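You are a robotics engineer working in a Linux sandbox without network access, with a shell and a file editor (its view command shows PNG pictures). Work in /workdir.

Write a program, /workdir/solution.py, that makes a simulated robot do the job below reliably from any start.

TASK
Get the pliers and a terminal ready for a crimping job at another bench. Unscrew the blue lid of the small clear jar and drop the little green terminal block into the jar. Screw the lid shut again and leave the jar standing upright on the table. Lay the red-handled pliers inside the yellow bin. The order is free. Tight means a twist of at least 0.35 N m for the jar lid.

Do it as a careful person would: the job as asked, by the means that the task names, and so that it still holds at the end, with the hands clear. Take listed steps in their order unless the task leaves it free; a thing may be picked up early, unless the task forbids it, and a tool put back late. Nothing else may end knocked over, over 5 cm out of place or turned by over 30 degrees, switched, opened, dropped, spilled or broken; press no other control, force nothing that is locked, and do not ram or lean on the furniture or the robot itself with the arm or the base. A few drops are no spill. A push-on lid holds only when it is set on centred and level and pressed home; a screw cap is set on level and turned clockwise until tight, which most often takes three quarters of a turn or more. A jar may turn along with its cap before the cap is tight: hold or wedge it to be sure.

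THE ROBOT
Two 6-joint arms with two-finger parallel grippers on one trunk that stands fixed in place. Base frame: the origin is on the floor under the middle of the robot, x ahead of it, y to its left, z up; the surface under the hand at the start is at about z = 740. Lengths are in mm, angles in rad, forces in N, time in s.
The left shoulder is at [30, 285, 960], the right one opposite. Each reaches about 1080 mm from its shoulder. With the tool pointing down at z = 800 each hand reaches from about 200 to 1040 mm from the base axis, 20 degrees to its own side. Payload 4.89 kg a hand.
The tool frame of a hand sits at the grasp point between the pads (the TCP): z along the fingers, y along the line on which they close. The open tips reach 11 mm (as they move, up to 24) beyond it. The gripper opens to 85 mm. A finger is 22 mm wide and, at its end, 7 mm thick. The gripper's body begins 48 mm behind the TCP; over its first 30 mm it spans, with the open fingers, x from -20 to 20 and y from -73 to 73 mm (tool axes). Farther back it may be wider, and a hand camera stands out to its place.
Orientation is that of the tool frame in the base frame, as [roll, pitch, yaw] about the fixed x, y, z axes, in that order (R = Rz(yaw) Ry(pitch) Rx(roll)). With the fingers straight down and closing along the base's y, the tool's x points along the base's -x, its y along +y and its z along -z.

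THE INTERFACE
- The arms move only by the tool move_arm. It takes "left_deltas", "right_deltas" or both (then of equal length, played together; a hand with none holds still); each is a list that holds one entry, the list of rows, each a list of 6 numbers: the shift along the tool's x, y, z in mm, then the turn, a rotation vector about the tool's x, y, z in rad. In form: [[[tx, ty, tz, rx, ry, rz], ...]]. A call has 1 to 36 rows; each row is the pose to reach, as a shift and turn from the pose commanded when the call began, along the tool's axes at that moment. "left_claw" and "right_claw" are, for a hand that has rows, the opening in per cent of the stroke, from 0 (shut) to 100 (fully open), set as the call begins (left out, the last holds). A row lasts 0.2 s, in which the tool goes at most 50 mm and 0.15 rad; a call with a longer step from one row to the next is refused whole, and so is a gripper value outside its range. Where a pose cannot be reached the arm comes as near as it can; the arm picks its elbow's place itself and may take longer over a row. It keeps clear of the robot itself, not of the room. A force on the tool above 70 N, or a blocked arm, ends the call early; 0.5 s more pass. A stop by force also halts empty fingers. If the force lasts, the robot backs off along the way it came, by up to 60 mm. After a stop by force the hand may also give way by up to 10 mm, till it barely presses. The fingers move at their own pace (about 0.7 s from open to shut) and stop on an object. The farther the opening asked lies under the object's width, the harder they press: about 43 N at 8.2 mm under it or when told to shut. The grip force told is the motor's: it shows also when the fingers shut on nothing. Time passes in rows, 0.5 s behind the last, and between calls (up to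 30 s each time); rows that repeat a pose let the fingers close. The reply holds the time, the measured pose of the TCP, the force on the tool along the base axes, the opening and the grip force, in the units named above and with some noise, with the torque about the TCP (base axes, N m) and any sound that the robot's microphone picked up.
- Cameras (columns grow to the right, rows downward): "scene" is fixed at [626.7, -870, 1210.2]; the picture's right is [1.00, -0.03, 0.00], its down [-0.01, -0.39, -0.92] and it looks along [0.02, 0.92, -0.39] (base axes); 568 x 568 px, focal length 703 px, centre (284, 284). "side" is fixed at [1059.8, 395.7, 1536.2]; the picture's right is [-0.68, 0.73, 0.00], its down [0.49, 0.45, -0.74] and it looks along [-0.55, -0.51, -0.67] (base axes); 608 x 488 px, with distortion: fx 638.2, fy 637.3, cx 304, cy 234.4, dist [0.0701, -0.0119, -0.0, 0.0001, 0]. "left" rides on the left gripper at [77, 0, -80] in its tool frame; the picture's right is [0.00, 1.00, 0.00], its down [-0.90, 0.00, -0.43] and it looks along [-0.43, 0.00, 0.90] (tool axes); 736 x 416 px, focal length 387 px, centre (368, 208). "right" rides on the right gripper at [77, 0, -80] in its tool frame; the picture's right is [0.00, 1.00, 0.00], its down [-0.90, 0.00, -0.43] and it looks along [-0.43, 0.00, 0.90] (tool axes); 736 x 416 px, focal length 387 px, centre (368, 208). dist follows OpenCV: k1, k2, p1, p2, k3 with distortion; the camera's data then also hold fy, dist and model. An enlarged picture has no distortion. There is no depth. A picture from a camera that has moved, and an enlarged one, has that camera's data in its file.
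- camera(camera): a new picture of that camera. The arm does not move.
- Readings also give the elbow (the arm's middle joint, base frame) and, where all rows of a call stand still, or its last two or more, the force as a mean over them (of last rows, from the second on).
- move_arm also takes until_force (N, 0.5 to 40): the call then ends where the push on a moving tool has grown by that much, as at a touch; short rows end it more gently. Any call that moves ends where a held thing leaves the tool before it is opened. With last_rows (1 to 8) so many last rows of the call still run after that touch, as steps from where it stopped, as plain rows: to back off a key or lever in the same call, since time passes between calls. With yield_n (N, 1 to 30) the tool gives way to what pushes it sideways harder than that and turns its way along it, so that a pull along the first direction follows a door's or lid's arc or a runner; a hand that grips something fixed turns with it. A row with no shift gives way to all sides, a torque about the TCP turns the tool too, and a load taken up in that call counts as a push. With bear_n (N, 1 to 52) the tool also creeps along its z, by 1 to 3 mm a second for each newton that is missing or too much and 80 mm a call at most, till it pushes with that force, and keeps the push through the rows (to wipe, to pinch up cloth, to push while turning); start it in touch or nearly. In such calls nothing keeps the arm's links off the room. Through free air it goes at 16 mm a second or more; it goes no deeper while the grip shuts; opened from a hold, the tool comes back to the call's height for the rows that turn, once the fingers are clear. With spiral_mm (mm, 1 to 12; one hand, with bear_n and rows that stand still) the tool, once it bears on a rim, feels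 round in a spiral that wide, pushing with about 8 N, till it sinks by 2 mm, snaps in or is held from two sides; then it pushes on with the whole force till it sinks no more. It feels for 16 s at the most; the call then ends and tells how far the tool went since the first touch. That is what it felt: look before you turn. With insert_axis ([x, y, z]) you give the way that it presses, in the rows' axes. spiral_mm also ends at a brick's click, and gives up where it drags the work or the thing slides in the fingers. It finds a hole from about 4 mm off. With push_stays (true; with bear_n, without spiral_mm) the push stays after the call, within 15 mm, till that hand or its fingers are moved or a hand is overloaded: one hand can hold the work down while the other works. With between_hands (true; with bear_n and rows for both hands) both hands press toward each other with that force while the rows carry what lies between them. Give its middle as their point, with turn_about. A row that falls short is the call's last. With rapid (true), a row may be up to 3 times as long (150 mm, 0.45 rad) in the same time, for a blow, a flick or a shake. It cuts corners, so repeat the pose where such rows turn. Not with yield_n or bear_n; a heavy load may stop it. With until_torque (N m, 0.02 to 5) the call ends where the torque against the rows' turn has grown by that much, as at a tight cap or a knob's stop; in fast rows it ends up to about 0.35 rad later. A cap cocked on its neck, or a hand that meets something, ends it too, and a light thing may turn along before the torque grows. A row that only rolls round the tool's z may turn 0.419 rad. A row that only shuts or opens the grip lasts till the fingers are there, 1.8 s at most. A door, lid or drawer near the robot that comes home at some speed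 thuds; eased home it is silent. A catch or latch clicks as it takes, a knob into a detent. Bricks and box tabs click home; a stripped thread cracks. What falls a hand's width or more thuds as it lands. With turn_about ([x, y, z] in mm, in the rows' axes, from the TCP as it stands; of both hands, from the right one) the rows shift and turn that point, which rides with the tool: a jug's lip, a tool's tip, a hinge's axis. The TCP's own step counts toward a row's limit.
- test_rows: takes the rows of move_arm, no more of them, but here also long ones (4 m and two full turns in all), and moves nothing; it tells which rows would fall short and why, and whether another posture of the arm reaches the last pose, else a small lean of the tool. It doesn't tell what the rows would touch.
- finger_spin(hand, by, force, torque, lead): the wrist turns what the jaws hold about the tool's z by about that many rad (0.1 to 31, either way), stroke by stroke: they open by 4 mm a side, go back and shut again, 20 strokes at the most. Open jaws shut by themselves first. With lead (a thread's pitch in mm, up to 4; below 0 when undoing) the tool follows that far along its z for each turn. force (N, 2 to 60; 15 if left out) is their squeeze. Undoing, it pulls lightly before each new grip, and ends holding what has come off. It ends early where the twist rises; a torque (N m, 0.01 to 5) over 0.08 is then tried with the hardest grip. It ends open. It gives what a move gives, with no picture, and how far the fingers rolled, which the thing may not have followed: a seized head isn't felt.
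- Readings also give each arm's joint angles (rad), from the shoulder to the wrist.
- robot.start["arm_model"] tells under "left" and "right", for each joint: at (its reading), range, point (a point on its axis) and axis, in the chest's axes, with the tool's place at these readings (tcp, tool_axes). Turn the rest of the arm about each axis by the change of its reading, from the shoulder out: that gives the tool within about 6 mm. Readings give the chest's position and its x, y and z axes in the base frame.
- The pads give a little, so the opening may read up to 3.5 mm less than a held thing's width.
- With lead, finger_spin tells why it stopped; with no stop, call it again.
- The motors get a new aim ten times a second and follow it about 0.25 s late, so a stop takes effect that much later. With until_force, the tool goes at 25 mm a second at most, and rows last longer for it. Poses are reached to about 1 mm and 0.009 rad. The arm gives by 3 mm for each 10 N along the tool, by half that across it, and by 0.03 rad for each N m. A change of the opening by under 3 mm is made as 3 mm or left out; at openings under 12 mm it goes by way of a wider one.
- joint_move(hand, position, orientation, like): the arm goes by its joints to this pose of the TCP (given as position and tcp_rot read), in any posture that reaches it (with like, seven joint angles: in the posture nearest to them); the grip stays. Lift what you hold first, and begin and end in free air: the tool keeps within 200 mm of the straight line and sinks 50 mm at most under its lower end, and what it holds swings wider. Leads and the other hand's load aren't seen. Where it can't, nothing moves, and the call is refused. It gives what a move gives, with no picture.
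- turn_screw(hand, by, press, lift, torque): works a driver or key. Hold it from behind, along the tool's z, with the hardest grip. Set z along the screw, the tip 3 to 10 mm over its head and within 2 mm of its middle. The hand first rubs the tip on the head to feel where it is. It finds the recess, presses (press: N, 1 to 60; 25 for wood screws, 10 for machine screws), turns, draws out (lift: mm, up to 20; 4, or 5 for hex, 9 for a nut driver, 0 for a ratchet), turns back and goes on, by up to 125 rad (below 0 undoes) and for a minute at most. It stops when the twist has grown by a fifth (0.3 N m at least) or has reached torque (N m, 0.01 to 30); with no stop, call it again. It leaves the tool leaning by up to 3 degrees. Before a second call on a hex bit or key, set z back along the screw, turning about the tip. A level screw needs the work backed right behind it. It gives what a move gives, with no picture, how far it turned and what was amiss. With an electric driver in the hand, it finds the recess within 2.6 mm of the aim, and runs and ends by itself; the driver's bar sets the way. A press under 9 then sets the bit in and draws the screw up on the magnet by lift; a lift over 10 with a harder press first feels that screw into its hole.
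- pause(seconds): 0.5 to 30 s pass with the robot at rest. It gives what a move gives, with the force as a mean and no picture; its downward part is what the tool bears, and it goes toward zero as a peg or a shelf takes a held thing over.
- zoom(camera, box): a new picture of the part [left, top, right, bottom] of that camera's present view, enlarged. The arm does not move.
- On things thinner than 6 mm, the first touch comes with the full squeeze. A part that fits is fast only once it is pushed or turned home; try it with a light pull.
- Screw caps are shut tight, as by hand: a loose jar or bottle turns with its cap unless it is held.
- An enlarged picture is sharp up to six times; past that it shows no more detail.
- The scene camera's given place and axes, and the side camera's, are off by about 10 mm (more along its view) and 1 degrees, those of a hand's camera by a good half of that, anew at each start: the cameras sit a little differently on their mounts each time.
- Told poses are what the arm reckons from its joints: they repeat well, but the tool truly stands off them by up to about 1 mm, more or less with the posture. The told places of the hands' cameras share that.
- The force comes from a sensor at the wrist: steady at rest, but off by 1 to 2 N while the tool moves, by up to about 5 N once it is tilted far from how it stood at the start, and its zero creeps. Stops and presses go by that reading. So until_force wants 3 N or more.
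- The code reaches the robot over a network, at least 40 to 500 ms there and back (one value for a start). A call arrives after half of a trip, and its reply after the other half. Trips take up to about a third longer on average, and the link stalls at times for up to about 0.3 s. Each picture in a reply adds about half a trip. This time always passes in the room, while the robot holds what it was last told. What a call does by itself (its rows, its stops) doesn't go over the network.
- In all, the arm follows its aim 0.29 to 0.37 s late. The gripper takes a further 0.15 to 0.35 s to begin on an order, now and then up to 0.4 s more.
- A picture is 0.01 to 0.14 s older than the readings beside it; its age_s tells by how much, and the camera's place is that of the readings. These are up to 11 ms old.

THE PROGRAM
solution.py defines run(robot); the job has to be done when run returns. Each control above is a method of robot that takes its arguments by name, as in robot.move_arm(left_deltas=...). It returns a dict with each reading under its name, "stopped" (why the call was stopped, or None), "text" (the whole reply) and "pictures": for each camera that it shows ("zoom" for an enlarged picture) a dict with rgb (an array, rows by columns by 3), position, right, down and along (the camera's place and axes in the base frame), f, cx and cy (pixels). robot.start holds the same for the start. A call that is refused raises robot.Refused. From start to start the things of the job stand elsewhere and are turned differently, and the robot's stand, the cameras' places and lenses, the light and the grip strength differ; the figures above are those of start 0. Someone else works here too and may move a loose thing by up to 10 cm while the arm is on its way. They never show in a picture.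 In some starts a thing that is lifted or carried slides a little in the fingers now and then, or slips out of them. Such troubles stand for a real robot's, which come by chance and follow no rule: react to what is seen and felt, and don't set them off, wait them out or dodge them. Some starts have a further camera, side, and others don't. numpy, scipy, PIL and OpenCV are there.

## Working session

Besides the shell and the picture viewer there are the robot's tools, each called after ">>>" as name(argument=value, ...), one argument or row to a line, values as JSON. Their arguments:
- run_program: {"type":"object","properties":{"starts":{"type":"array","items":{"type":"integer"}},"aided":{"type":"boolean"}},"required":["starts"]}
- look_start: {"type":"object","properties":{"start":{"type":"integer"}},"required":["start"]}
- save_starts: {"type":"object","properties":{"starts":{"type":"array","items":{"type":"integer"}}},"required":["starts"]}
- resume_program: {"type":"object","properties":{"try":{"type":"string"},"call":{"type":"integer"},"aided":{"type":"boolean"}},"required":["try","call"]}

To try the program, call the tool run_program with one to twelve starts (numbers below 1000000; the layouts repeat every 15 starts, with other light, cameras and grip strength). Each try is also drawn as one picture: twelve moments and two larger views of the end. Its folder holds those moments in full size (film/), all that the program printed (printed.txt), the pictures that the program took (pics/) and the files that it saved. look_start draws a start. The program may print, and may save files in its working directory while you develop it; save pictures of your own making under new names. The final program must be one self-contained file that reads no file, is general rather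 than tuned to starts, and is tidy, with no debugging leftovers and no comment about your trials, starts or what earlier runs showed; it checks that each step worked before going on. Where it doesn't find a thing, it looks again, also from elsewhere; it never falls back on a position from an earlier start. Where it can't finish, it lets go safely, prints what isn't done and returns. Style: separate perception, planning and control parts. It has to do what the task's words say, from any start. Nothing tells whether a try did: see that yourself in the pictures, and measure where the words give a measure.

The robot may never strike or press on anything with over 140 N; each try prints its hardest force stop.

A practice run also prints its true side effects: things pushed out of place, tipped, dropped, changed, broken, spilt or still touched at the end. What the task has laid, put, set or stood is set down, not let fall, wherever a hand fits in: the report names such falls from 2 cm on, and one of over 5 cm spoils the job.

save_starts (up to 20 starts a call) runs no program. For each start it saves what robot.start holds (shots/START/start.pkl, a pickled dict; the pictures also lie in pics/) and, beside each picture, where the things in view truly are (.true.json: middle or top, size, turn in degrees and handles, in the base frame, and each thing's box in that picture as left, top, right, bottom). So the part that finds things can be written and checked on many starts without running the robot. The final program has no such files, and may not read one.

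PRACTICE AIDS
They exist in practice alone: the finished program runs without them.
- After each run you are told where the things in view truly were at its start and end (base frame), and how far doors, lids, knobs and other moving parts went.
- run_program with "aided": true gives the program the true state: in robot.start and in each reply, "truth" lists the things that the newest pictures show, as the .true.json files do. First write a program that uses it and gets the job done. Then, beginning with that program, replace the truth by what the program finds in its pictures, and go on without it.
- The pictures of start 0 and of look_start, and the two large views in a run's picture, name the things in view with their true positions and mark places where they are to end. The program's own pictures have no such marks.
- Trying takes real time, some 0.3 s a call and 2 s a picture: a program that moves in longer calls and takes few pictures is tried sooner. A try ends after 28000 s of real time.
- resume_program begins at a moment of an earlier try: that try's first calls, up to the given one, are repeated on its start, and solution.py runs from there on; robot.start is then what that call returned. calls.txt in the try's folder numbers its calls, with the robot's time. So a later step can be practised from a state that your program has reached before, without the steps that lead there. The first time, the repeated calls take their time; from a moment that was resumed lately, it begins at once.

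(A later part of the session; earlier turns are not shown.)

```bash
cd /workdir; ls; ls dev dev/parts; wc -l dev/parts/*; cat solution.py; cat dev/wrap.py; cat dev/fault.py; ls runs | tail -20
```

```text
dev
pics
runs
shots
solution.py
start0
dev:
__pycache__
a.png
b.png
build.sh
core.py
ed.py
fault.py
io_.py
lg.sh
lib.py
ls_truth.py
m_left.png
m_right.png
m_scene.png
mont.py
mounts.pkl
o0.txt
o1.txt
parts
parts_v1
per.py
rect.py
show.py
sol.py
t_all.py
t_bin.py
t_bounce.py
t_cal.py
t_cast.py
t_chroma.py
t_cl.py
t_col.py
t_dim.py
t_find.py
t_free.py
t_lid.py
t_moved.py
t_piv.py
t_pl.py
t_room.py
t_v1.py
t_vis.py
wrap.py

dev/parts:
0_head.py
1_geometry.py
2_perception.py
3_planning.py
4_control.py
5_task.py
   78 dev/parts/0_head.py
   57 dev/parts/1_geometry.py
  330 dev/parts/2_perception.py
  145 dev/parts/3_planning.py
  163 dev/parts/4_control.py
  618 dev/parts/5_task.py
 1391 total
import sys
sys.path.insert(0,'/workdir/dev')
from wrap import run
import sys, json, time, traceback, numpy as np
import sol
class Spy:
    def __init__(s,robot,log):
        s._r=robot; s._log=log; s.start=robot.start; s.Refused=robot.Refused; s.n=0; s.last={}
    def __getattr__(s,name):
        f=getattr(s._r,name)
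        def g(**kw):
            s.n+=1
            st=[fr.name for fr in traceback.extract_stack()[:-1] if fr.filename.endswith('sol.py') and fr.name not in ('run','persist','follow','move','command','<genexpr>','<lambda>')]
            r=f(**kw)
            h='left' if 'left_deltas' in kw or kw.get('camera')=='left' else 'right'
            opt={k:v for k,v in kw.items() if not k.endswith('deltas')}
            if name=='test_rows': msg=r['text'][:110]
            elif name=='camera': msg=''
            else:
                if name=='pause': h='left'
                a=lambda k:np.round(r[h+'_'+k],2).tolist()
                p=sol.pose_of(np.array(r[h+'_position']),sol.Rotation.from_euler('xyz',r[h+'_tcp_rot']).as_matrix())
                ex=[l for l in r['text'].split('\n') if not l.startswith(('time_s','left_','right_','chest','left joints','right joints'))]
                msg=f"t={r['time_s']} {a('position')} h={np.degrees(p[3]):.1f} l={np.degrees(np.hypot(*p[4:])):.1f} F={a('contact_force')} T={a('wrist_torque')} gap={a('finger_gap')} {' '.join(ex)[:200]}"
            print(s.n,'>'.join(st[-3:]),name if name!='move_arm' else '',h,opt or '',msg,file=s._log,flush=True)
            for t in r.get('truth',[]) or []:
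                if t['name'] in ('parts jar','jar lid','pliers','terminal block','parts bin'):
                    k=(t['centre'],t['yaw'],t['tilt'])
                    if s.last.get(t['name'])!=k: print('        *',t['name'],*k,file=s._log); s.last[t['name']]=k
            return r
        return g
def run(robot):
    log=open('log.txt','w')
    def pr(*a,**k): print(*a,**k); print('  >>>',*a,file=log,flush=True)
    sol.print=pr
    def spy(name):
        f=getattr(sol,name)
        def g(*a,**k):
            r=f(*a,**k); print('      =',name,str(r).replace('array','').replace('\n',' ')[:200],file=log,flush=True); return r
        setattr(sol,name,g); return g
    np.set_printoptions(precision=2,suppress=True,linewidth=200)
    for n in ('find_lid','find_bin','calibrate'): spy(n)
    fp=spy('find_pliers'); ft=spy('find_terminal')
    sol.PLIERS=sol.PLIERS._replace(find=fp); sol.BLOCK=sol.BLOCK._replace(find=ft)
    import os
    if os.path.exists('/workdir/dev/fault.py'):
        import fault; fault.install(sol,robot,pr)
    try: sol.run(Spy(robot,log))
    except Exception: traceback.print_exc(file=log); log.flush(); raise
import numpy as np, pickle, glob
def which(robot):
    for f in glob.glob('/workdir/shots/10*/start.pkl'):
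        d=pickle.load(open(f,'rb'))
        if np.array_equal(d['pictures']['right']['rgb'][:20],robot.start['pictures']['right']['rgb'][:20]): return int(f.split('/')[-2])
def install(sol,robot,pr):
    s=which(robot); off={1002:6,1003:13,1004:20,1005:27,1006:34,1007:44}[s]; pr('FAULT lid drop at',off)
    def skip(self): self.done=True
    sol.PliersJob.step=skip
    init=sol.JarJob.__init__
    sol.JarJob.stage=lambda self:setattr(self,'staged',True)
    def fill(self): self.to_fill=False
    sol.JarJob.fill=fill
    sd=sol.Bench.set_down; state={}
    def set_down(self,pose):
        arm,kind=self.load[:2]
        if kind.name=='lid' and not state:
            state[1]=1
            arm.move(np.r_[self.jar[0]-off,self.jar[1],self.table+112,arm.aim[3:]],step=10)
            arm.grip(80); arm.squeezing=arm.slipped=True
            self.check_load()
        sd(self,pose)
    sol.Bench.set_down=set_down
012_start27
012_start29
012_start34
012_start9
016_start1036
016_start1050
016_start25
016_start29
016_start33
016_start36
016_start37
016_start38
016_start41
016_start43
017_start1002
017_start1003
017_start1004
017_start1005
017_start1006
017_start1007
```

```bash
cd /workdir; cat dev/parts/0_head.py dev/parts/1_geometry.py dev/parts/2_perception.py
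```

```text
"""Lay the pliers in the bin, drop the terminal block into the jar and screw the jar shut.

The right hand holds the jar from the side for as long as it is open, while the left hand
works the lid and fills it.  Whatever only the right hand can reach is passed to the left
by way of a free patch of table.  Lengths are in mm, angles in rad, forces in N.
"""
from collections import namedtuple
from itertools import islice, product

import cv2
import numpy as np
from scipy.ndimage import map_coordinates
from scipy.optimize import least_squares, minimize
from scipy.spatial.transform import Rotation

rad = np.radians
UP = np.array([0.0, 0.0, 1.0])

# spread: how much wider than usual the thing is at its grip, as pliers are that stand open.
Thing = namedtuple("Thing", "place yaw spread", defaults=[0.0])
Box = namedtuple("Box", "length width height taper")
# A way to take a thing: the hand's turn from the thing's yaw, and the place along its length.
Grip = namedtuple("Grip", "turn width offset cost")
# style: tells where the fingers come down; plain: upright and at the thing's usual place.
Grasp = namedtuple("Grasp", "pose width opening style plain")
# slacks: how much wider than the thing the fingers open, with room and without;
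# half_length and room: the line round which it needs so much bare table to be set down.
Kind = namedtuple("Kind", "name find grips slacks half_length room")
# origin: a pose that sets the thing down again; height: how high it is carried.
Load = namedtuple("Load", "arm kind origin height")

# The things of the job.
NOMINAL_TABLE = 740.0
JAR_RADIUS, JAR_RIM, JAR_TOP = 30.5, 70.0, 73.0     # heights of the open and the shut jar
LID_RADIUS, LID_HEIGHT = 29.9, 12.0                 # the radius as the cameras see it
JAR_WIDTH, LID_WIDTH = 59.0, 61.0                   # as the fingers read them
THREAD_PITCH = 4.0
TERMINAL = Box(15.0, 8.0, 10.0, 0.0)
BIN = Box(233.5, 149.5, 124.0, 4.4)
BIN_FLOOR = 3.0
HANDLE_HEIGHT = 8.0                                 # of the handles' axes above the table
PIVOT = 46.0                                        # of the pliers, ahead of their middle
# Stations along the pliers (towards the head), and a handle's inner and outer edge there.
HANDLE_SHAPE = np.array([[-87.0, -80.0, -50.0, -20.0, 0.0, 8.0, 14.0],
                         [16.0, 14.5, 14.5, 12.5, 8.5, 6.5, 6.5],
                         [25.0, 26.5, 27.2, 25.8, 23.7, 23.5, 20.5]])

# The hands, in the tool frame.
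STROKE = 85.0
WRIST = 242.0                                       # how far behind the TCP the wrist's middle lies
CAMERA_PLACE = np.array([77.0, 0.0, -80.0])
CAMERA_AXES = np.array([[0.0, 1.0, 0.0], [-0.9021, 0.0, -0.4315], [-0.4315, 0.0, 0.9021]]).T
CAMERA_FOCAL = 387.0

# How the job is done.
TRAVEL_HEIGHT = 190.0                               # of the TCP above the table
LOW_CARRY = 112.0                                   # enough to pass over the jar, but not the bin
HOVER = 55.0                                        # the last look is taken so far above a grasp
TIP_CLEARANCE = 1.2                                 # between the fingertips and the table in a grasp
RELAY_PLACE = np.array([-130.0, -110.0, 0.0])       # wished-for places, counted from the jar
LID_PLACE = np.array([-125.0, 10.0, 0.0])
HOLD_HEIGHT, HOLD_LEAN = 39.0, rad(72)              # the side hold of the jar
LID_GRIP = 9.0                                      # the TCP above the lid's top
SWING = rad(37)                                     # half a stroke of the wrist on the lid
STROKE_RISE = THREAD_PITCH * SWING / np.pi
SEATED = 6.0                                        # a seated lid is less far above a shut one
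TIGHTENING, PROOF = 0.55, 0.45                      # N m: turned with, and then read at rest
DROP_DEPTH = 28.0                                   # the fingers reach so far into the jar


class Trouble(Exception):
    """A step did not work out."""


class Lost(Trouble):
    """A search of the whole bench found nothing."""


# ------------------------------------------------------------------------------ geometry
# A pose is [x, y, z, heading, lean x, lean y]: the heading is the azimuth of the tool's
# camera side, the lean swings the fingers from straight down towards that level direction.

def flat(azimuth):
    return np.array([np.cos(azimuth), np.sin(azimuth), 0.0])


def azimuth_of(vector):
    return np.arctan2(vector[1], vector[0])


def wrap(angle, near=0.0, period=2 * np.pi):
    return near + (angle - near + period / 2) % period - period / 2


def distance(a, b):
    """Distance in the table's plane."""
    return np.hypot(a[0] - b[0], a[1] - b[1])


def at_height(point, z):
    """The same point or pose at another height."""
    return np.r_[point[:2], z, point[3:]]


def raised(point, by):
    return at_height(point, point[2] + by)


def make_pose(point, heading, lean=0.0, toward=None):
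    return np.r_[point[:3], heading, lean * flat(heading if toward is None else toward)[:2]]


def axes_of(pose):
    lean = Rotation.from_rotvec([pose[5], -pose[4], 0.0])
    return (lean * Rotation.from_euler("z", pose[3])).as_matrix() @ np.diag([1.0, -1.0, -1.0])


def pose_of(point, axes):
    pose = make_pose(point, 0.0, np.arccos(np.clip(-axes[2, 2], -1, 1)), azimuth_of(axes[:, 2]))
    pose[3] = -azimuth_of(axes_of(pose).T @ axes[:, 0])
    return pose


def box_corners(thing, box):
    """Corners of a box that stands on thing.place with its length along thing.yaw."""
    corners = [[x * (box.length / 2 - inset), y * (box.width / 2 - inset), z]
               for x in (-1, 1) for y in (-1, 1) for z, inset in ((0.0, box.taper), (box.height, 0.0))]
    return thing.place + np.array(corners) @ frame(thing.yaw)


def frame(yaw):
    """Rows: the directions along, across and up of a thing that is turned by yaw."""
    return np.array([flat(yaw), flat(yaw + np.pi / 2), UP])


# ---------------------------------------------------------------------------- perception

def tint_of(picture):
    """A camera's colour cast, from a picture that shows mostly table."""
    pixels = np.asarray(picture["rgb"], np.float32).reshape(-1, 3)
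    tint = np.median(pixels[pixels.max(1) >= np.percentile(pixels.max(1), 25)], 0)
    return tint / tint.max()


class View:
    """A hand camera's picture, balanced so that the table is white, and its geometry."""

    def __init__(self, picture, tint, mount=np.zeros(6)):
        self.focal = picture["f"]
        self.centre = np.array([picture["cx"], picture["cy"]]) - 0.5
        self.told_origin = np.array(picture["position"], float)
        self.told_axes = np.c_[picture["right"], picture["down"], picture["along"]]
        rgb = np.asarray(picture["rgb"], np.float32)
        pixels = rgb[::4, ::4].reshape(-1, 3)
        top, untinted = pixels.max(1), pixels / tint
        pale = (untinted.min(1) > 0.78 * untinted.max(1)) & (top >= 70) & (top < 252)
        if pale.sum() > 200:
            pale &= top >= np.median(top[pale])
            rgb /= np.median(pixels[pale], 0)
        else:
            rgb /= 220.0 * tint
        self.rgb = cv2.GaussianBlur(rgb, (0, 0), 0.7)
        self.size = np.array(rgb.shape[1::-1])
        self.remount(mount)

    def remount(self, mount):
        """Correct the told place by a shift (mm) and a turn (mrad) in the camera's axes."""
        self.origin = self.told_origin + self.told_axes @ mount[:3]
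        self.axes = self.told_axes @ Rotation.from_rotvec(mount[3:] / 1000).as_matrix()

    def project(self, points):
        local = (points - self.origin) @ self.axes
        return self.centre + self.focal * local[..., :2] / np.maximum(local[..., 2:], 1.0)

    def on_level(self, pixels, z):
        """Where the pixels' rays meet the level z."""
        local = (pixels - self.centre) / self.focal
        rays = np.concatenate([local, np.ones_like(local[..., :1])], -1) @ self.axes.T
        return self.origin + rays * ((z - self.origin[2]) / np.minimum(rays[..., 2], -1e-3))[..., None]

    def shows(self, pixels, margin=4):
        return ((pixels > margin) & (pixels < self.size - 1 - margin)).all(-1)

    def pixel_size(self, point):
        return (point - self.origin) @ self.axes[:, 2] / self.focal

    def colour(self, name):
        """The pixels of that colour, and an image whose edges outline them."""
        r, g, b = np.moveaxis(self.rgb, 2, 0)
        if name == "blue":
            return (b - r > 0.18 * b + 0.03) & (b > 1.06 * g) & (g > 1.03 * r), b - r
        if name == "green":
            lead = g - np.maximum(r, 0.92 * b)
            return (lead > 0.10 * g + 0.025) & (g > 1.04 * b), g - r
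        if name == "red":
            return (r - g > 0.3 * r + 0.03) & (g - b < 0.3 * (r - b)) & (b < 0.8 * r), r - g
        return (g - b > 0.33 * g + 0.02) & (r > 0.92 * g) & (g > 0.62 * r), g - b

    def plan_view(self, image, centre, half, step):
        """The image as seen from above on the centre's level, and the cells' places."""
        ticks = np.arange(-half, half + step / 2, step)
        cells = centre + np.stack([*np.meshgrid(ticks, ticks), np.zeros((len(ticks),) * 2)], -1)
        pixels = self.project(cells).astype(np.float32)
        return cv2.remap(np.float32(image), pixels, None, cv2.INTER_LINEAR), cells


def sample(image, pixels):
    return map_coordinates(image, [pixels[..., 1], pixels[..., 0]], order=1, mode="nearest")


def blobs(mask, least, join=3):
    """The mask's connected parts of at least that many pixels, the largest first."""
    mask = cv2.morphologyEx(np.uint8(mask), cv2.MORPH_CLOSE, np.ones((join, join), np.uint8))
    _, labels, stats, _ = cv2.connectedComponentsWithStats(mask)
    areas = stats[:, cv2.CC_STAT_AREA]
    return [labels == i for i in np.argsort(-areas) if i and areas[i] >= least][:8]


def contour(mask):
    found = cv2.findContours(np.uint8(mask), cv2.RETR_EXTERNAL, cv2.CHAIN_APPROX_NONE)[0]
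    return max(found, key=len)[:, 0].astype(float)


def sharpen(points, signal, reach=4.0):
    """Move the points of a closed outline across it onto the signal's steepest fall."""
    tangent = np.roll(points, -2, 0) - np.roll(points, 2, 0)
    normal = tangent[:, ::-1] * [-1, 1] / (np.linalg.norm(tangent, axis=1)[:, None] + 1e-9)
    normal *= np.sign(((points - points.mean(0)) * normal).sum())
    offsets = np.linspace(-reach, reach, 17)
    profile = sample(signal, points[:, None] + offsets[:, None] * normal[:, None])
    fall = np.maximum(-np.diff(profile), 0) ** 2
    return points + normal * (fall @ (offsets[1:] + offsets[:-1]) / 2 / (fall.sum(1) + 1e-6))[:, None]


def hull_points(mask, count):
    """Points evenly spaced round the mask's convex hull."""
    hull = cv2.convexHull(cv2.findNonZero(np.uint8(mask)))[:, 0].astype(float)
    hull = np.r_[hull, hull[:1]]
    run = np.r_[0, np.cumsum(np.linalg.norm(np.diff(hull, axis=0), axis=1))]
    stops = np.linspace(0, run[-1], count, endpoint=False)
    return np.c_[np.interp(stops, run, hull[:, 0]), np.interp(stops, run, hull[:, 1])]


def lid_misses(view, edge, top):
    """By how much the edge's rays pass outside a level lid whose top's middle is given."""
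    depths = np.array([0.0, 0.5, 1.5, 4.0, 7.0, 10.0, LID_HEIGHT])
    radii = LID_RADIUS - np.array([1.0, 0.4, 0, 0, 0, 0, 0])
    points = view.on_level(edge[:, None], top[2] - depths)
    return (np.linalg.norm(points[..., :2] - top[:2], axis=-1) - radii).min(1)


def lid_outline(view, height, slack):
    """The middle of the lid's top, about at that height, and its outline in the picture."""
    mask, signal = view.colour("blue")
    best, best_share = None, 0.4
    for blob in blobs(mask, 300, join=5):
        if blob.sum() < 0.6 * cv2.contourArea(np.float32(hull_points(blob, 40))):
            continue
        edge = contour(blob)
        edge = sharpen(edge[::max(2, len(edge) // 120)], signal)
        edge = edge[view.shows(edge, 5)]
        if len(edge) < 25:
            continue
        guess = at_height(view.on_level(edge, height - 3).mean(0), height)
        fit = least_squares(lambda top: lid_misses(view, edge, top), guess, loss="cauchy", f_scale=0.5)
        good = abs(fit.fun) < max(0.7, 1.3 * view.pixel_size(fit.x))
        bearings = azimuth_of((view.on_level(edge[good], fit.x[2] - 3) - fit.x).T)
        round_enough = len(set(np.floor(bearings / rad(30)))) >= 8
        if round_enough and good.mean() > best_share and abs(fit.x[2] - height) < slack:
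            best, best_share = (fit.x, edge), good.mean()
    return best


def find_lid(view, height, slack=25.0):
    found = lid_outline(view, height, slack)
    return found and Thing(found[0], 0.0)


def find_loose_lid(view, table):
    lid = find_lid(view, table + LID_HEIGHT)
    return lid and Thing(at_height(lid.place, table), 0.0)


def calibrate(sightings):
    """A camera's mount and the lid's top from (view, top, edge) sightings of a lid at rest.

    Also returns the worst view's typical miss, which tells whether they all agree.
    """
    def misses(x):
        for view, _, _ in sightings:
            view.remount(x[:6])
        return [lid_misses(view, edge, x[6:]) for view, _, edge in sightings]

    def residuals(x):
        prior = x[:6] / [12, 12, 12, 20, 20, 20]
        return np.concatenate([m * np.sqrt(30 / len(m)) for m in misses(x)] + [prior])

    guess = np.r_[np.zeros(6), np.median([top for _, top, _ in sightings], 0)]
    x = least_squares(residuals, guess, loss="soft_l1", f_scale=0.3).x
    return x[:6], x[6:], max(np.median(abs(m)) for m in misses(x))


def box_misses(view, edge, thing, box):
    """By how many pixels the edge's points lie outside the box's silhouette."""
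    corners = view.project(box_corners(thing, box))
    polygon = corners[cv2.convexHull(np.float32(corners), returnPoints=False)[:, 0]]
    sides = np.roll(polygon, -1, 0) - polygon
    normals = sides[:, ::-1] * [1, -1] / (np.linalg.norm(sides, axis=1)[:, None] + 1e-9)
    return (edge @ normals.T - (polygon * normals).sum(1)).max(1)


def fit_box(view, edge, box, level):
    """The box on that level whose silhouette fits the edge best; parts of it may be hidden."""
    seen = edge[view.shows(edge, 5)]

    def thing_at(x):
        return Thing(at_height(x[:2], level), x[2] / 100)

    def residuals(x):
        miss = box_misses(view, seen, thing_at(x), box)
        return np.where(miss > 0, miss, -np.sqrt(np.log1p(miss ** 2)))

    middle = view.on_level(edge, level + 0.7 * box.height).mean(0)
    fits = [least_squares(residuals, np.r_[middle[:2], 100 * yaw], loss="soft_l1", max_nfev=60)
            for yaw in rad([0, 30, 60, 90, 120, 150])]
    thing = thing_at(min(fits, key=lambda fit: fit.cost).x)
    return thing, box_misses(view, seen, thing, box)


def yellow_outline(view):
    mask, signal = view.colour("yellow")
    parts = blobs(cv2.morphologyEx(np.uint8(mask), cv2.MORPH_OPEN, np.ones((3, 3), np.uint8)), 1000)
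    if not parts or parts[0].sum() < 5000:
        return None
    parts = [part for part in parts if part.sum() > 0.1 * parts[0].sum()]
    edge = sharpen(hull_points(np.any(parts, 0), 160), signal, 3.0)
    return edge if view.shows(edge, 5).sum() >= 20 else None


def find_bin(view, table, least_share=0.2):
    """The bin, if at least that share of the yellow outline agrees with it."""
    edge = yellow_outline(view)
    if edge is None:
        return None
    thing, miss = fit_box(view, edge, BIN, table)
    return thing if (abs(miss) < 4).sum() > least_share * len(edge) else None


def bin_is_at(view, bin_):
    """Whether a close view, which shows only part of the bin, agrees with that place."""
    edge = yellow_outline(view)
    if edge is None:
        return False
    miss = box_misses(view, edge, bin_, BIN)
    return (miss > 10).mean() < 0.04 and (abs(miss) < 10).mean() > 0.15


def find_terminal(view, level):
    """The small green block that stands on that level."""
    mask, signal = view.colour("green")
    best, best_doubt = None, 1.0
    for blob in blobs(mask, 20, join=7):
        edge = hull_points(blob, 32)
        spread = view.on_level(edge, level + TERMINAL.height / 2)
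        span = 2 * np.linalg.norm(spread - spread.mean(0), axis=1).max()
        if not (11 < span < 32 and view.shows(edge, 9).all()):
            continue
        thing, miss = fit_box(view, sharpen(edge, signal, 2.5), TERMINAL, level)
        around = view.plan_view(mask, raised(thing.place, TERMINAL.height / 2), 40, 1.0)[0]
        stray = around.sum() - around[22:-22, 22:-22].sum()
        doubt = abs(miss).mean() / (1 + 0.7 / view.pixel_size(thing.place)) + stray / 100
        if doubt < best_doubt:
            best, best_doubt = thing, doubt
    return best


def handle_weights(along, across, splay):
    """1 on the pliers' handles, negative round them, 0 farther off (in the pliers' axes)."""
    stations, inner, outer = HANDLE_SHAPE
    shut = (along - PIVOT + 1j * abs(across)) * np.exp(1j * splay)
    along, across = shut.real + PIVOT, shut.imag
    depth = np.min([across - np.interp(along, stations, inner), np.interp(along, stations, outer) - across,
                    along - stations[0], stations[-1] - along], axis=0)
    near = (across < 40) & (along > -100) & (along < 40)
    return np.clip(depth / 1.5, -1, 1) * near


def match_handles(view, red, height):
    """Roughly the place, yaw and splay at which two handles cover the most red."""
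    plan, cells = view.plan_view(red, view.on_level(view.centre, height), 460, 3.5)
    x, y = np.meshgrid(*[np.arange(-105, 106, 3.5)] * 2)
    matches = []
    for yaw, splay in product(np.arange(0, 2 * np.pi, rad(7.5)), rad([0, 6, 12])):
        weights = handle_weights(x * np.cos(yaw) + y * np.sin(yaw), y * np.cos(yaw) - x * np.sin(yaw), splay)
        _, score, _, (col, row) = cv2.minMaxLoc(cv2.filter2D(plan, -1, np.float32(weights)))
        matches.append((score, cells[row, col], yaw, splay))
    return max(matches, key=lambda match: match[0])[1:]


def find_pliers(view, level):
    """The pliers by their two red handles; the yaw points towards the head."""
    red = np.float32(view.colour("red")[0])
    if red.sum() < 150:
        return None
    place, yaw, splay = match_handles(view, red, level + HANDLE_HEIGHT)
    along, across = [grid.ravel() for grid in np.meshgrid(np.arange(-99, 40, 2.0), np.arange(-70, 71, 1.0))]
    local = np.c_[along, across, np.zeros_like(along)]

    def mismatch(p):
        weights = handle_weights(along, across, np.clip(p[3] / 100, -0.02, 0.4))
        pixels = view.project(at_height(p[:2], place[2]) + local @ frame(p[2] / 50))
        return -weights @ (sample(red, pixels) * view.shows(pixels, 0)) / weights[weights > 0].sum()

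    starts = [np.r_[place[:2], 50 * yaw, 100 * splay], np.r_[(place - 73 * flat(yaw))[:2], 50 * (yaw + np.pi), 0]]
    fits = [minimize(mismatch, p, method="Nelder-Mead",
                     options=dict(initial_simplex=p + np.r_[np.zeros((1, 4)), 3 * np.eye(4)], xatol=0.1, fatol=1e-3))
            for p in starts]
    fit = min(fits, key=lambda f: f.fun)
    if fit.fun > -0.55:
        return None
    return Thing(at_height(fit.x[:2], level), wrap(fit.x[2] / 50), 2 * (PIVOT + 7) * max(fit.x[3] / 100, 0))


def share_of_jar(view, colour, point):
    """How much of the jar's cross-section at that point has the colour, seen from above."""
    coloured, cells = view.plan_view(view.colour(colour)[0], point, JAR_RADIUS, 1.0)
    return coloured[np.linalg.norm(cells - point, axis=-1) < JAR_RADIUS - 2].mean()


def block_in_jar(view, foot):
    return share_of_jar(view, "green", raised(foot, 7)) > 0.014


def lid_on_jar(view, foot):
    return share_of_jar(view, "blue", raised(foot, JAR_TOP + 5)) > 0.3


def clutter(view, points):
    """The share of the points that show something coloured or dark instead of table."""
    pixels = view.project(points)
    colours = np.array([sample(view.rgb[..., i], pixels) for i in range(3)])
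    top = colours.max(0)
    return (((colours.min(0) < 0.68 * top) | (top < 0.2)) & view.shows(pixels)).mean()


class FreeTable:
    """How much bare table a picture shows round any point."""

    STEP, HALF = 2.0, 400.0

    def __init__(self, view, centre):
        plan, cells = view.plan_view(cv2.medianBlur(view.rgb, 5), centre, self.HALF, self.STEP)
        top = plan.max(-1) + 1e-3
        shade = cv2.GaussianBlur(np.log(top + 0.2), (0, 0), 1.0)
        smooth = np.hypot(*np.gradient(shade)) < 0.035
        bare = smooth & (top > 0.3) & (top - plan.min(-1) < 0.21 * top)
        bare[[0, -1]] = bare[:, [0, -1]] = False
        largest = blobs(bare, 1, join=1)
        self.room_map = self.STEP * cv2.distanceTransform(np.uint8(largest[0] if largest else bare), cv2.DIST_L2, 5)
        self.corner = cells[0, 0]

    def room(self, points):
        return sample(self.room_map, (points - self.corner) / self.STEP)
```

```bash
cd /workdir; cat dev/parts/3_planning.py dev/parts/4_control.py
```

```text
# ------------------------------------------------------------------------------ planning
# Hands and obstacles are sets of spheres, one row [x, y, z, radius] each.

def tip_reach(gap):
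    """How far the fingertips stand out beyond the TCP."""
    return np.interp(gap, [9, 29, 47, 61, 75, 85], [24.6, 23.7, 21.6, 18.6, 14.8, 11.0])


def hand_spheres(pose, gap):
    finger = [[0, gap / 2 + 2, tip_reach(gap) - 10, 12], [0, gap / 2 + 5, -12, 13],
              [0, gap / 4 + 27, -38, 17], [0, gap / 8 + 43, -66, 20]]
    body = [[0, 0, -70, 28], [0, 0, -120, 42], [0, 0, -170, 45], [0, 0, -230, 55],
            [80, 0, -95, 19], [55, 0, -100, 16], [-38, 0, -98, 25]]
    spheres = np.r_[finger, np.multiply(finger, [1, -1, 1, 1]), body]
    spheres[:, :3] = pose[:3] + spheres[:, :3] @ axes_of(pose).T
    return spheres


def jar_spheres(foot):
    return np.array([[*raised(foot, height), JAR_RADIUS + 3] for height in (17, 38, 59)])


def bin_spheres(bin_):
    along, across = BIN.length / 2 - 5, BIN.width / 2 - 5
    walls = [(x, y) for x in np.linspace(-along, along, 19) for y in (-across, across)]
    walls += [(x, y) for x in (-along, along) for y in np.linspace(-across, across, 13)]
    points = np.array([[x, y, z] for x, y in walls for z in np.linspace(15, BIN.height - 5, 8)])
    return np.c_[bin_.place + points @ frame(bin_.yaw), np.full(len(points), 6.0)]


def clearance(pose, gap, obstacles):
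    """The least room round a hand that comes straight down to the pose."""
    hand = np.concatenate([hand_spheres(raised(pose, dz), gap) for dz in (0, 20, 40, 70, 100)])
    apart = np.linalg.norm(hand[:, None, :3] - obstacles[:, :3], axis=-1)
    return (apart - hand[:, 3:] - obstacles[:, 3]).min(initial=1000.0)


def viewpoint(target, heading, reach, lean, pixel=(0, -40)):
    """The pose whose camera sees the target that far off, so far from the picture's middle."""
    pose = make_pose(np.zeros(3), heading, lean)
    axes = axes_of(pose)
    ray = axes @ CAMERA_AXES @ np.array([*pixel, CAMERA_FOCAL])
    pose[:3] = target - reach * ray / np.linalg.norm(ray) - axes @ CAMERA_PLACE
    return pose


def viewpoints(target, headings, reach):
    """Poses to look at the target from, the steepest view first."""
    return [viewpoint(target, heading, reach, lean) for lean in rad([22, 10, 0, -15]) for heading in headings]


def calibration_poses(target, homeward):
    """Views of the lid from all round, near and far, and in all parts of the picture."""
    plan = [(0, 330, 0, (0, -60)), (-80, 270, 25, (-200, -80)), (-80, 290, -15, (200, -60)),
            (-30, 200, 5, (0, 20)), (0, 220, 25, (0, -90)), (80, 290, -15, (-200, -60)),
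            (80, 270, 25, (200, -80)), (40, 200, 5, (0, 20)), (0, 300, -20, (0, -120))]
    return [viewpoint(target, homeward + rad(turn), reach, rad(lean), pixel) for turn, reach, lean, pixel in plan]


def lookouts(table):
    """Points of the bench to look at in a search, the likeliest first."""
    spots = [(720, -200), (580, 260), (540, -120), (780, 0), (600, -380), (600, 480), (860, -260), (800, 280)]
    return [np.array([x, y, table]) for x, y in spots]


def grip_height(level, gap, lean=0.0):
    """The TCP's height at which fingers at that gap end just above the level."""
    return level + tip_reach(gap) * np.cos(lean) + 11 * np.sin(lean) + TIP_CLEARANCE


def style_of(grip, slack):
    return round(np.degrees(grip.turn)) % 180, grip.offset, slack


def finger_prints(thing, grip, slack):
    """Points all over the two patches where the open fingers come down."""
    half = min(grip.width + thing.spread + slack, STROKE) / 2
    points = [[x, side * (half + y), 8] for x in range(-12, 13, 2) for y in range(1, 11) for side in (-1, 1)]
    return thing.place + grip.offset * flat(thing.yaw) + np.array(points) @ frame(thing.yaw + grip.turn)


def grasps(kind, thing, base, doubt):
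    """The grasps of a thing from above, the handiest and least doubtful first; a lean buys reach."""
    homeward = azimuth_of(base - thing.place)
    options = []
    for grip, lean in product(kind.grips, rad([0, 12, 24, 36])):
        slack = min(kind.slacks, key=lambda slack: doubt(style_of(grip, slack)))
        heading, style = thing.yaw + grip.turn, style_of(grip, slack)
        twist = abs(wrap(heading - homeward))
        outward = heading if twist > np.pi / 2 else heading + np.pi
        point = thing.place + grip.offset * flat(thing.yaw) - 15 * np.sin(lean) * flat(outward)
        pose = make_pose(at_height(point, grip_height(thing.place[2], grip.width, lean)), heading, lean, outward)
        grasp = Grasp(pose, grip.width, min(grip.width + thing.spread + slack, STROKE), style,
                      plain=lean == 0 and grip.offset == kind.grips[0].offset and doubt(style) < 1)
        options.append((grip.cost + 0.2 * twist + 15 * lean + 8 * doubt(style), grasp))
    return [grasp for _, grasp in sorted(options, key=lambda option: option[0])]


def carried_to(pose, thing, goal):
    """Where the hand goes when the thing that it holds is shifted and turned to the goal."""
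    turn = frame(goal.yaw - thing.yaw)
    return np.r_[goal.place + (pose[:3] - thing.place) @ turn, pose[3] + goal.yaw - thing.yaw,
                 pose[4:] @ turn[:2, :2]]


def detour(start, goal, jar, berth):
    """The corner, if one is needed, that takes a way round the jar on the bench's bare side."""
    way = goal - start
    share = (jar - start[:3])[:2] @ way[:2] / (way[:2] @ way[:2] + 1e-9)
    if not 0.1 < share < 0.9 or distance(start + share * way, jar) > berth:
        return []
    aside = flat(azimuth_of(way) + np.pi / 2)
    return [np.r_[jar + berth * np.sign(aside @ RELAY_PLACE) * aside, (start + share * way)[3:]]]


def free_spots(free, kind, wish, yaws):
    """Places with enough bare table for that kind of thing, the nearest to the wish first."""
    ticks = np.arange(-240, 241, 15)
    offsets = np.array([[x, y, 0] for x in ticks for y in ticks])
    for place in wish + offsets[np.argsort(np.linalg.norm(offsets, axis=1))]:
        for yaw in yaws:
            line = place + np.linspace(-1, 1, 7)[:, None] * kind.half_length * flat(yaw)
            if free.room(line).min() > kind.room:
                yield Thing(place, yaw)


def bin_poses(bin_, height):
    """The two ways to lay the pliers along the middle of the bin, with room for the camera."""
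    return [make_pose(raised(bin_.place - 6 * flat(heading), BIN_FLOOR + height), heading)
            for heading in (bin_.yaw, bin_.yaw + np.pi)]


def in_bin(pliers, bin_):
    """Whether both ends of the pliers lie within the bin's walls."""
    ends = pliers.place + np.outer([-80, 80], flat(pliers.yaw)) - bin_.place
    return bool((abs(ends @ frame(bin_.yaw)[:2].T) < [BIN.length / 2, BIN.width / 2]).all())


def holds(foot, base):
    """The ways to hold the jar from the side, low enough to leave its lid free."""
    handiest = azimuth_of(foot - base) + rad(62)
    return [make_pose(raised(foot - 7 * flat(heading), HOLD_HEIGHT), heading, HOLD_LEAN)
            for heading in handiest + rad([0, -15, 15, -30, -45, 30, -60, -75])]


# ------------------------------------------------------------------------------- control

class Arm:
    """One arm, its gripper and its camera."""

    LEVER = np.array([1.0, 1.0, 1.0, 100.0, 100.0, 100.0])     # weighs turns against shifts

    def __init__(self, robot, side):
        self.robot, self.side = robot, side
        self.reading = robot.start
        self.base = np.add(robot.start["chest position"], robot.start["arm_model"][side]["point"][0])
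        self.rest = make_pose([430.0, np.sign(self.base[1]) * 540.0, NOMINAL_TABLE + 360], np.pi)
        self.travel_height = NOMINAL_TABLE + TRAVEL_HEIGHT
        self.tint, self.mount = tint_of(robot.start["pictures"][side]), np.zeros(6)
        self.first_view = View(robot.start["pictures"][side], self.tint)
        self.aim = self.pose        # the commanded pose, from which the rows of a call count
        self.squeezing = self.slipped = False

    def read(self, name):
        return np.array(self.reading[f"{self.side}_{name}"], float)

    @property
    def pose(self):
        axes = Rotation.from_euler("xyz", self.read("tcp_rot")).as_matrix()
        return self.unwound(pose_of(self.read("position"), axes))

    @property
    def gap(self):
        return float(self.read("finger_gap"))

    @property
    def twist(self):
        return abs(self.read("wrist_torque")[2])

    @property
    def loaded(self):
        return self.squeezing and not self.slipped and self.gap > 3.5

    def homeward(self, point):
        """The heading in the middle of the wrist's range."""
        return azimuth_of(point[:3] - self.base) + np.pi

    def unwound(self, pose):
        return np.r_[pose[:3], wrap(pose[3], self.homeward(pose)), pose[4:]]

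    def path(self, poses, step, turn, start=None):
        path, last = [], self.aim if start is None else start
        for pose in map(self.unwound, poses):
            change = pose - last
            count = max(np.linalg.norm(change[:3]) / step, (abs(change[3]) + np.linalg.norm(change[4:])) / turn)
            path += list(np.linspace(last, pose, int(count) + 2)[1:])
            last = pose
        return path

    def deltas(self, path):
        axes = axes_of(self.aim)
        rows = [np.r_[(pose - self.aim)[:3] @ axes, Rotation.from_matrix(axes.T @ axes_of(pose)).as_rotvec()]
                for pose in path]
        return {f"{self.side}_deltas": [np.array(rows).tolist()]}

    def route(self, goal, height=None, via=()):
        """The corners of the way to the goal, over everything that stands on the table."""
        goal, height = self.unwound(goal), height or self.travel_height
        if distance(self.aim, goal) < 15 and abs(goal - self.aim)[3:].max() < 0.25:
            return [goal]
        up, down = [[at_height(end, height)] if end[2] < height - 3 else [] for end in (self.aim, goal)]
        return up + [at_height(pose, height) for pose in via] + down + [goal]

    def can_reach(self, goal):
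        """Whether the arm gets to the goal, with a little to spare."""
        wrist = goal[:3] - WRIST * axes_of(goal)[:, 2]
        if distance(wrist, self.base) > 950 or abs(wrap(goal[3] - self.homeward(goal))) > rad(168):
            return False
        spare = np.r_[6 * flat(azimuth_of(wrist - self.base)), 0, 0, 0]
        path = self.path([pose + spare for pose in self.route(goal)], 400, 1.0)
        try:
            return "fall short" not in self.robot.test_rows(**self.deltas(path))["text"]
        except self.robot.Refused:
            return False

    def first_reached(self, poses):
        return next((pose for pose in poses if self.can_reach(pose)), None)

    def command(self, rows, **options):
        try:
            self.reading = self.robot.move_arm(**self.deltas(rows), **options)
        except self.robot.Refused as refusal:
            raise Trouble(f"the {self.side} arm refused a move ({refusal})") from refusal
        self.slipped |= "left the tool" in (self.reading["stopped"] or "")

    def follow(self, path, **options):
        """Run along the path; tells why the arm stopped early, if it did."""
        while path:
            part, path = path[:36], path[36:]
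            self.command(part, **options)
            stopped, way = self.reading["stopped"], (part[-1] - self.aim) * self.LEVER
            done = np.clip((self.pose - self.aim) * self.LEVER @ way / (way @ way + 1e-9), 0, 1)
            self.aim = self.aim + (done if stopped else 1.0) * way / self.LEVER
            error = np.linalg.norm((self.pose - self.aim) * self.LEVER)
            if error > 6:
                self.aim = self.pose
            if stopped:
                return stopped
            if error > 30:
                raise Trouble(f"the {self.side} arm fell short of a pose")
        return None

    def move(self, *poses, step=45.0, turn=0.14, **options):
        return self.follow(self.path([*poses, poses[-1]], step, turn), **options)

    def travel(self, goal, opening=None, height=None, via=()):
        """Go to the goal through free air."""
        for _ in range(2):
            stopped = self.move(*[pose for corner in self.route(goal, height, via) for pose in (corner, corner)],
                                **self.claw(opening))
            if stopped:
                raise Trouble(f"the {self.side} arm was stopped on its way ({stopped})")
            self.aim[:3] = self.pose[:3]
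            if np.linalg.norm((self.pose - self.aim) * self.LEVER) > 1.0:
                self.aim = self.pose
            if np.linalg.norm(self.aim[:3] - goal[:3]) < 4:
                return

    def lower(self, goal, force=4.0, gently=0.0):
        """Go down to the goal, the last so many mm gently, or till a touch; tells the height left."""
        brake = self.unwound(at_height(goal, min(goal[2] + gently, self.aim[2])))
        self.follow(self.path([brake], 10, 0.05) + self.path([goal, goal], 1.6, 0.05, brake), until_force=force)
        return self.pose[2] - goal[2]

    def rise(self, height=None):
        """Draw the hand straight up to the travel height."""
        height = height or self.travel_height
        if self.aim[2] < height - 3:
            start = raised(self.aim, 3)
            self.move(start, at_height(start, height), step=25)

    def claw(self, gap):
        if gap is None:
            return {}
        self.squeezing, self.slipped = gap == 0, False
        return {f"{self.side}_claw": float(np.clip(100 * gap / STROKE, 0, 100))}

    def grip(self, gap):
        """Set the fingers; 0 squeezes with the full force."""
        self.follow([self.aim] * 2, **self.claw(gap))

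    def feel_in(self):
        """Feel round in a spiral till the held thing sinks onto its seat."""
        self.command([self.aim] * 3, bear_n=8, spiral_mm=6)
        self.aim = self.pose

    def build_twist(self, twist):
        """Turn on clockwise in small steps; tells whether that twist was then read at rest."""
        for _ in range(10):
            self.follow([self.aim - [0, 0, 0, rad(0.7), 0, 0]] * 4)
            if self.twist >= twist:
                return True
        return False

    def look(self):
        return View(self.robot.camera(camera=self.side)["pictures"][self.side], self.tint, self.mount)
```

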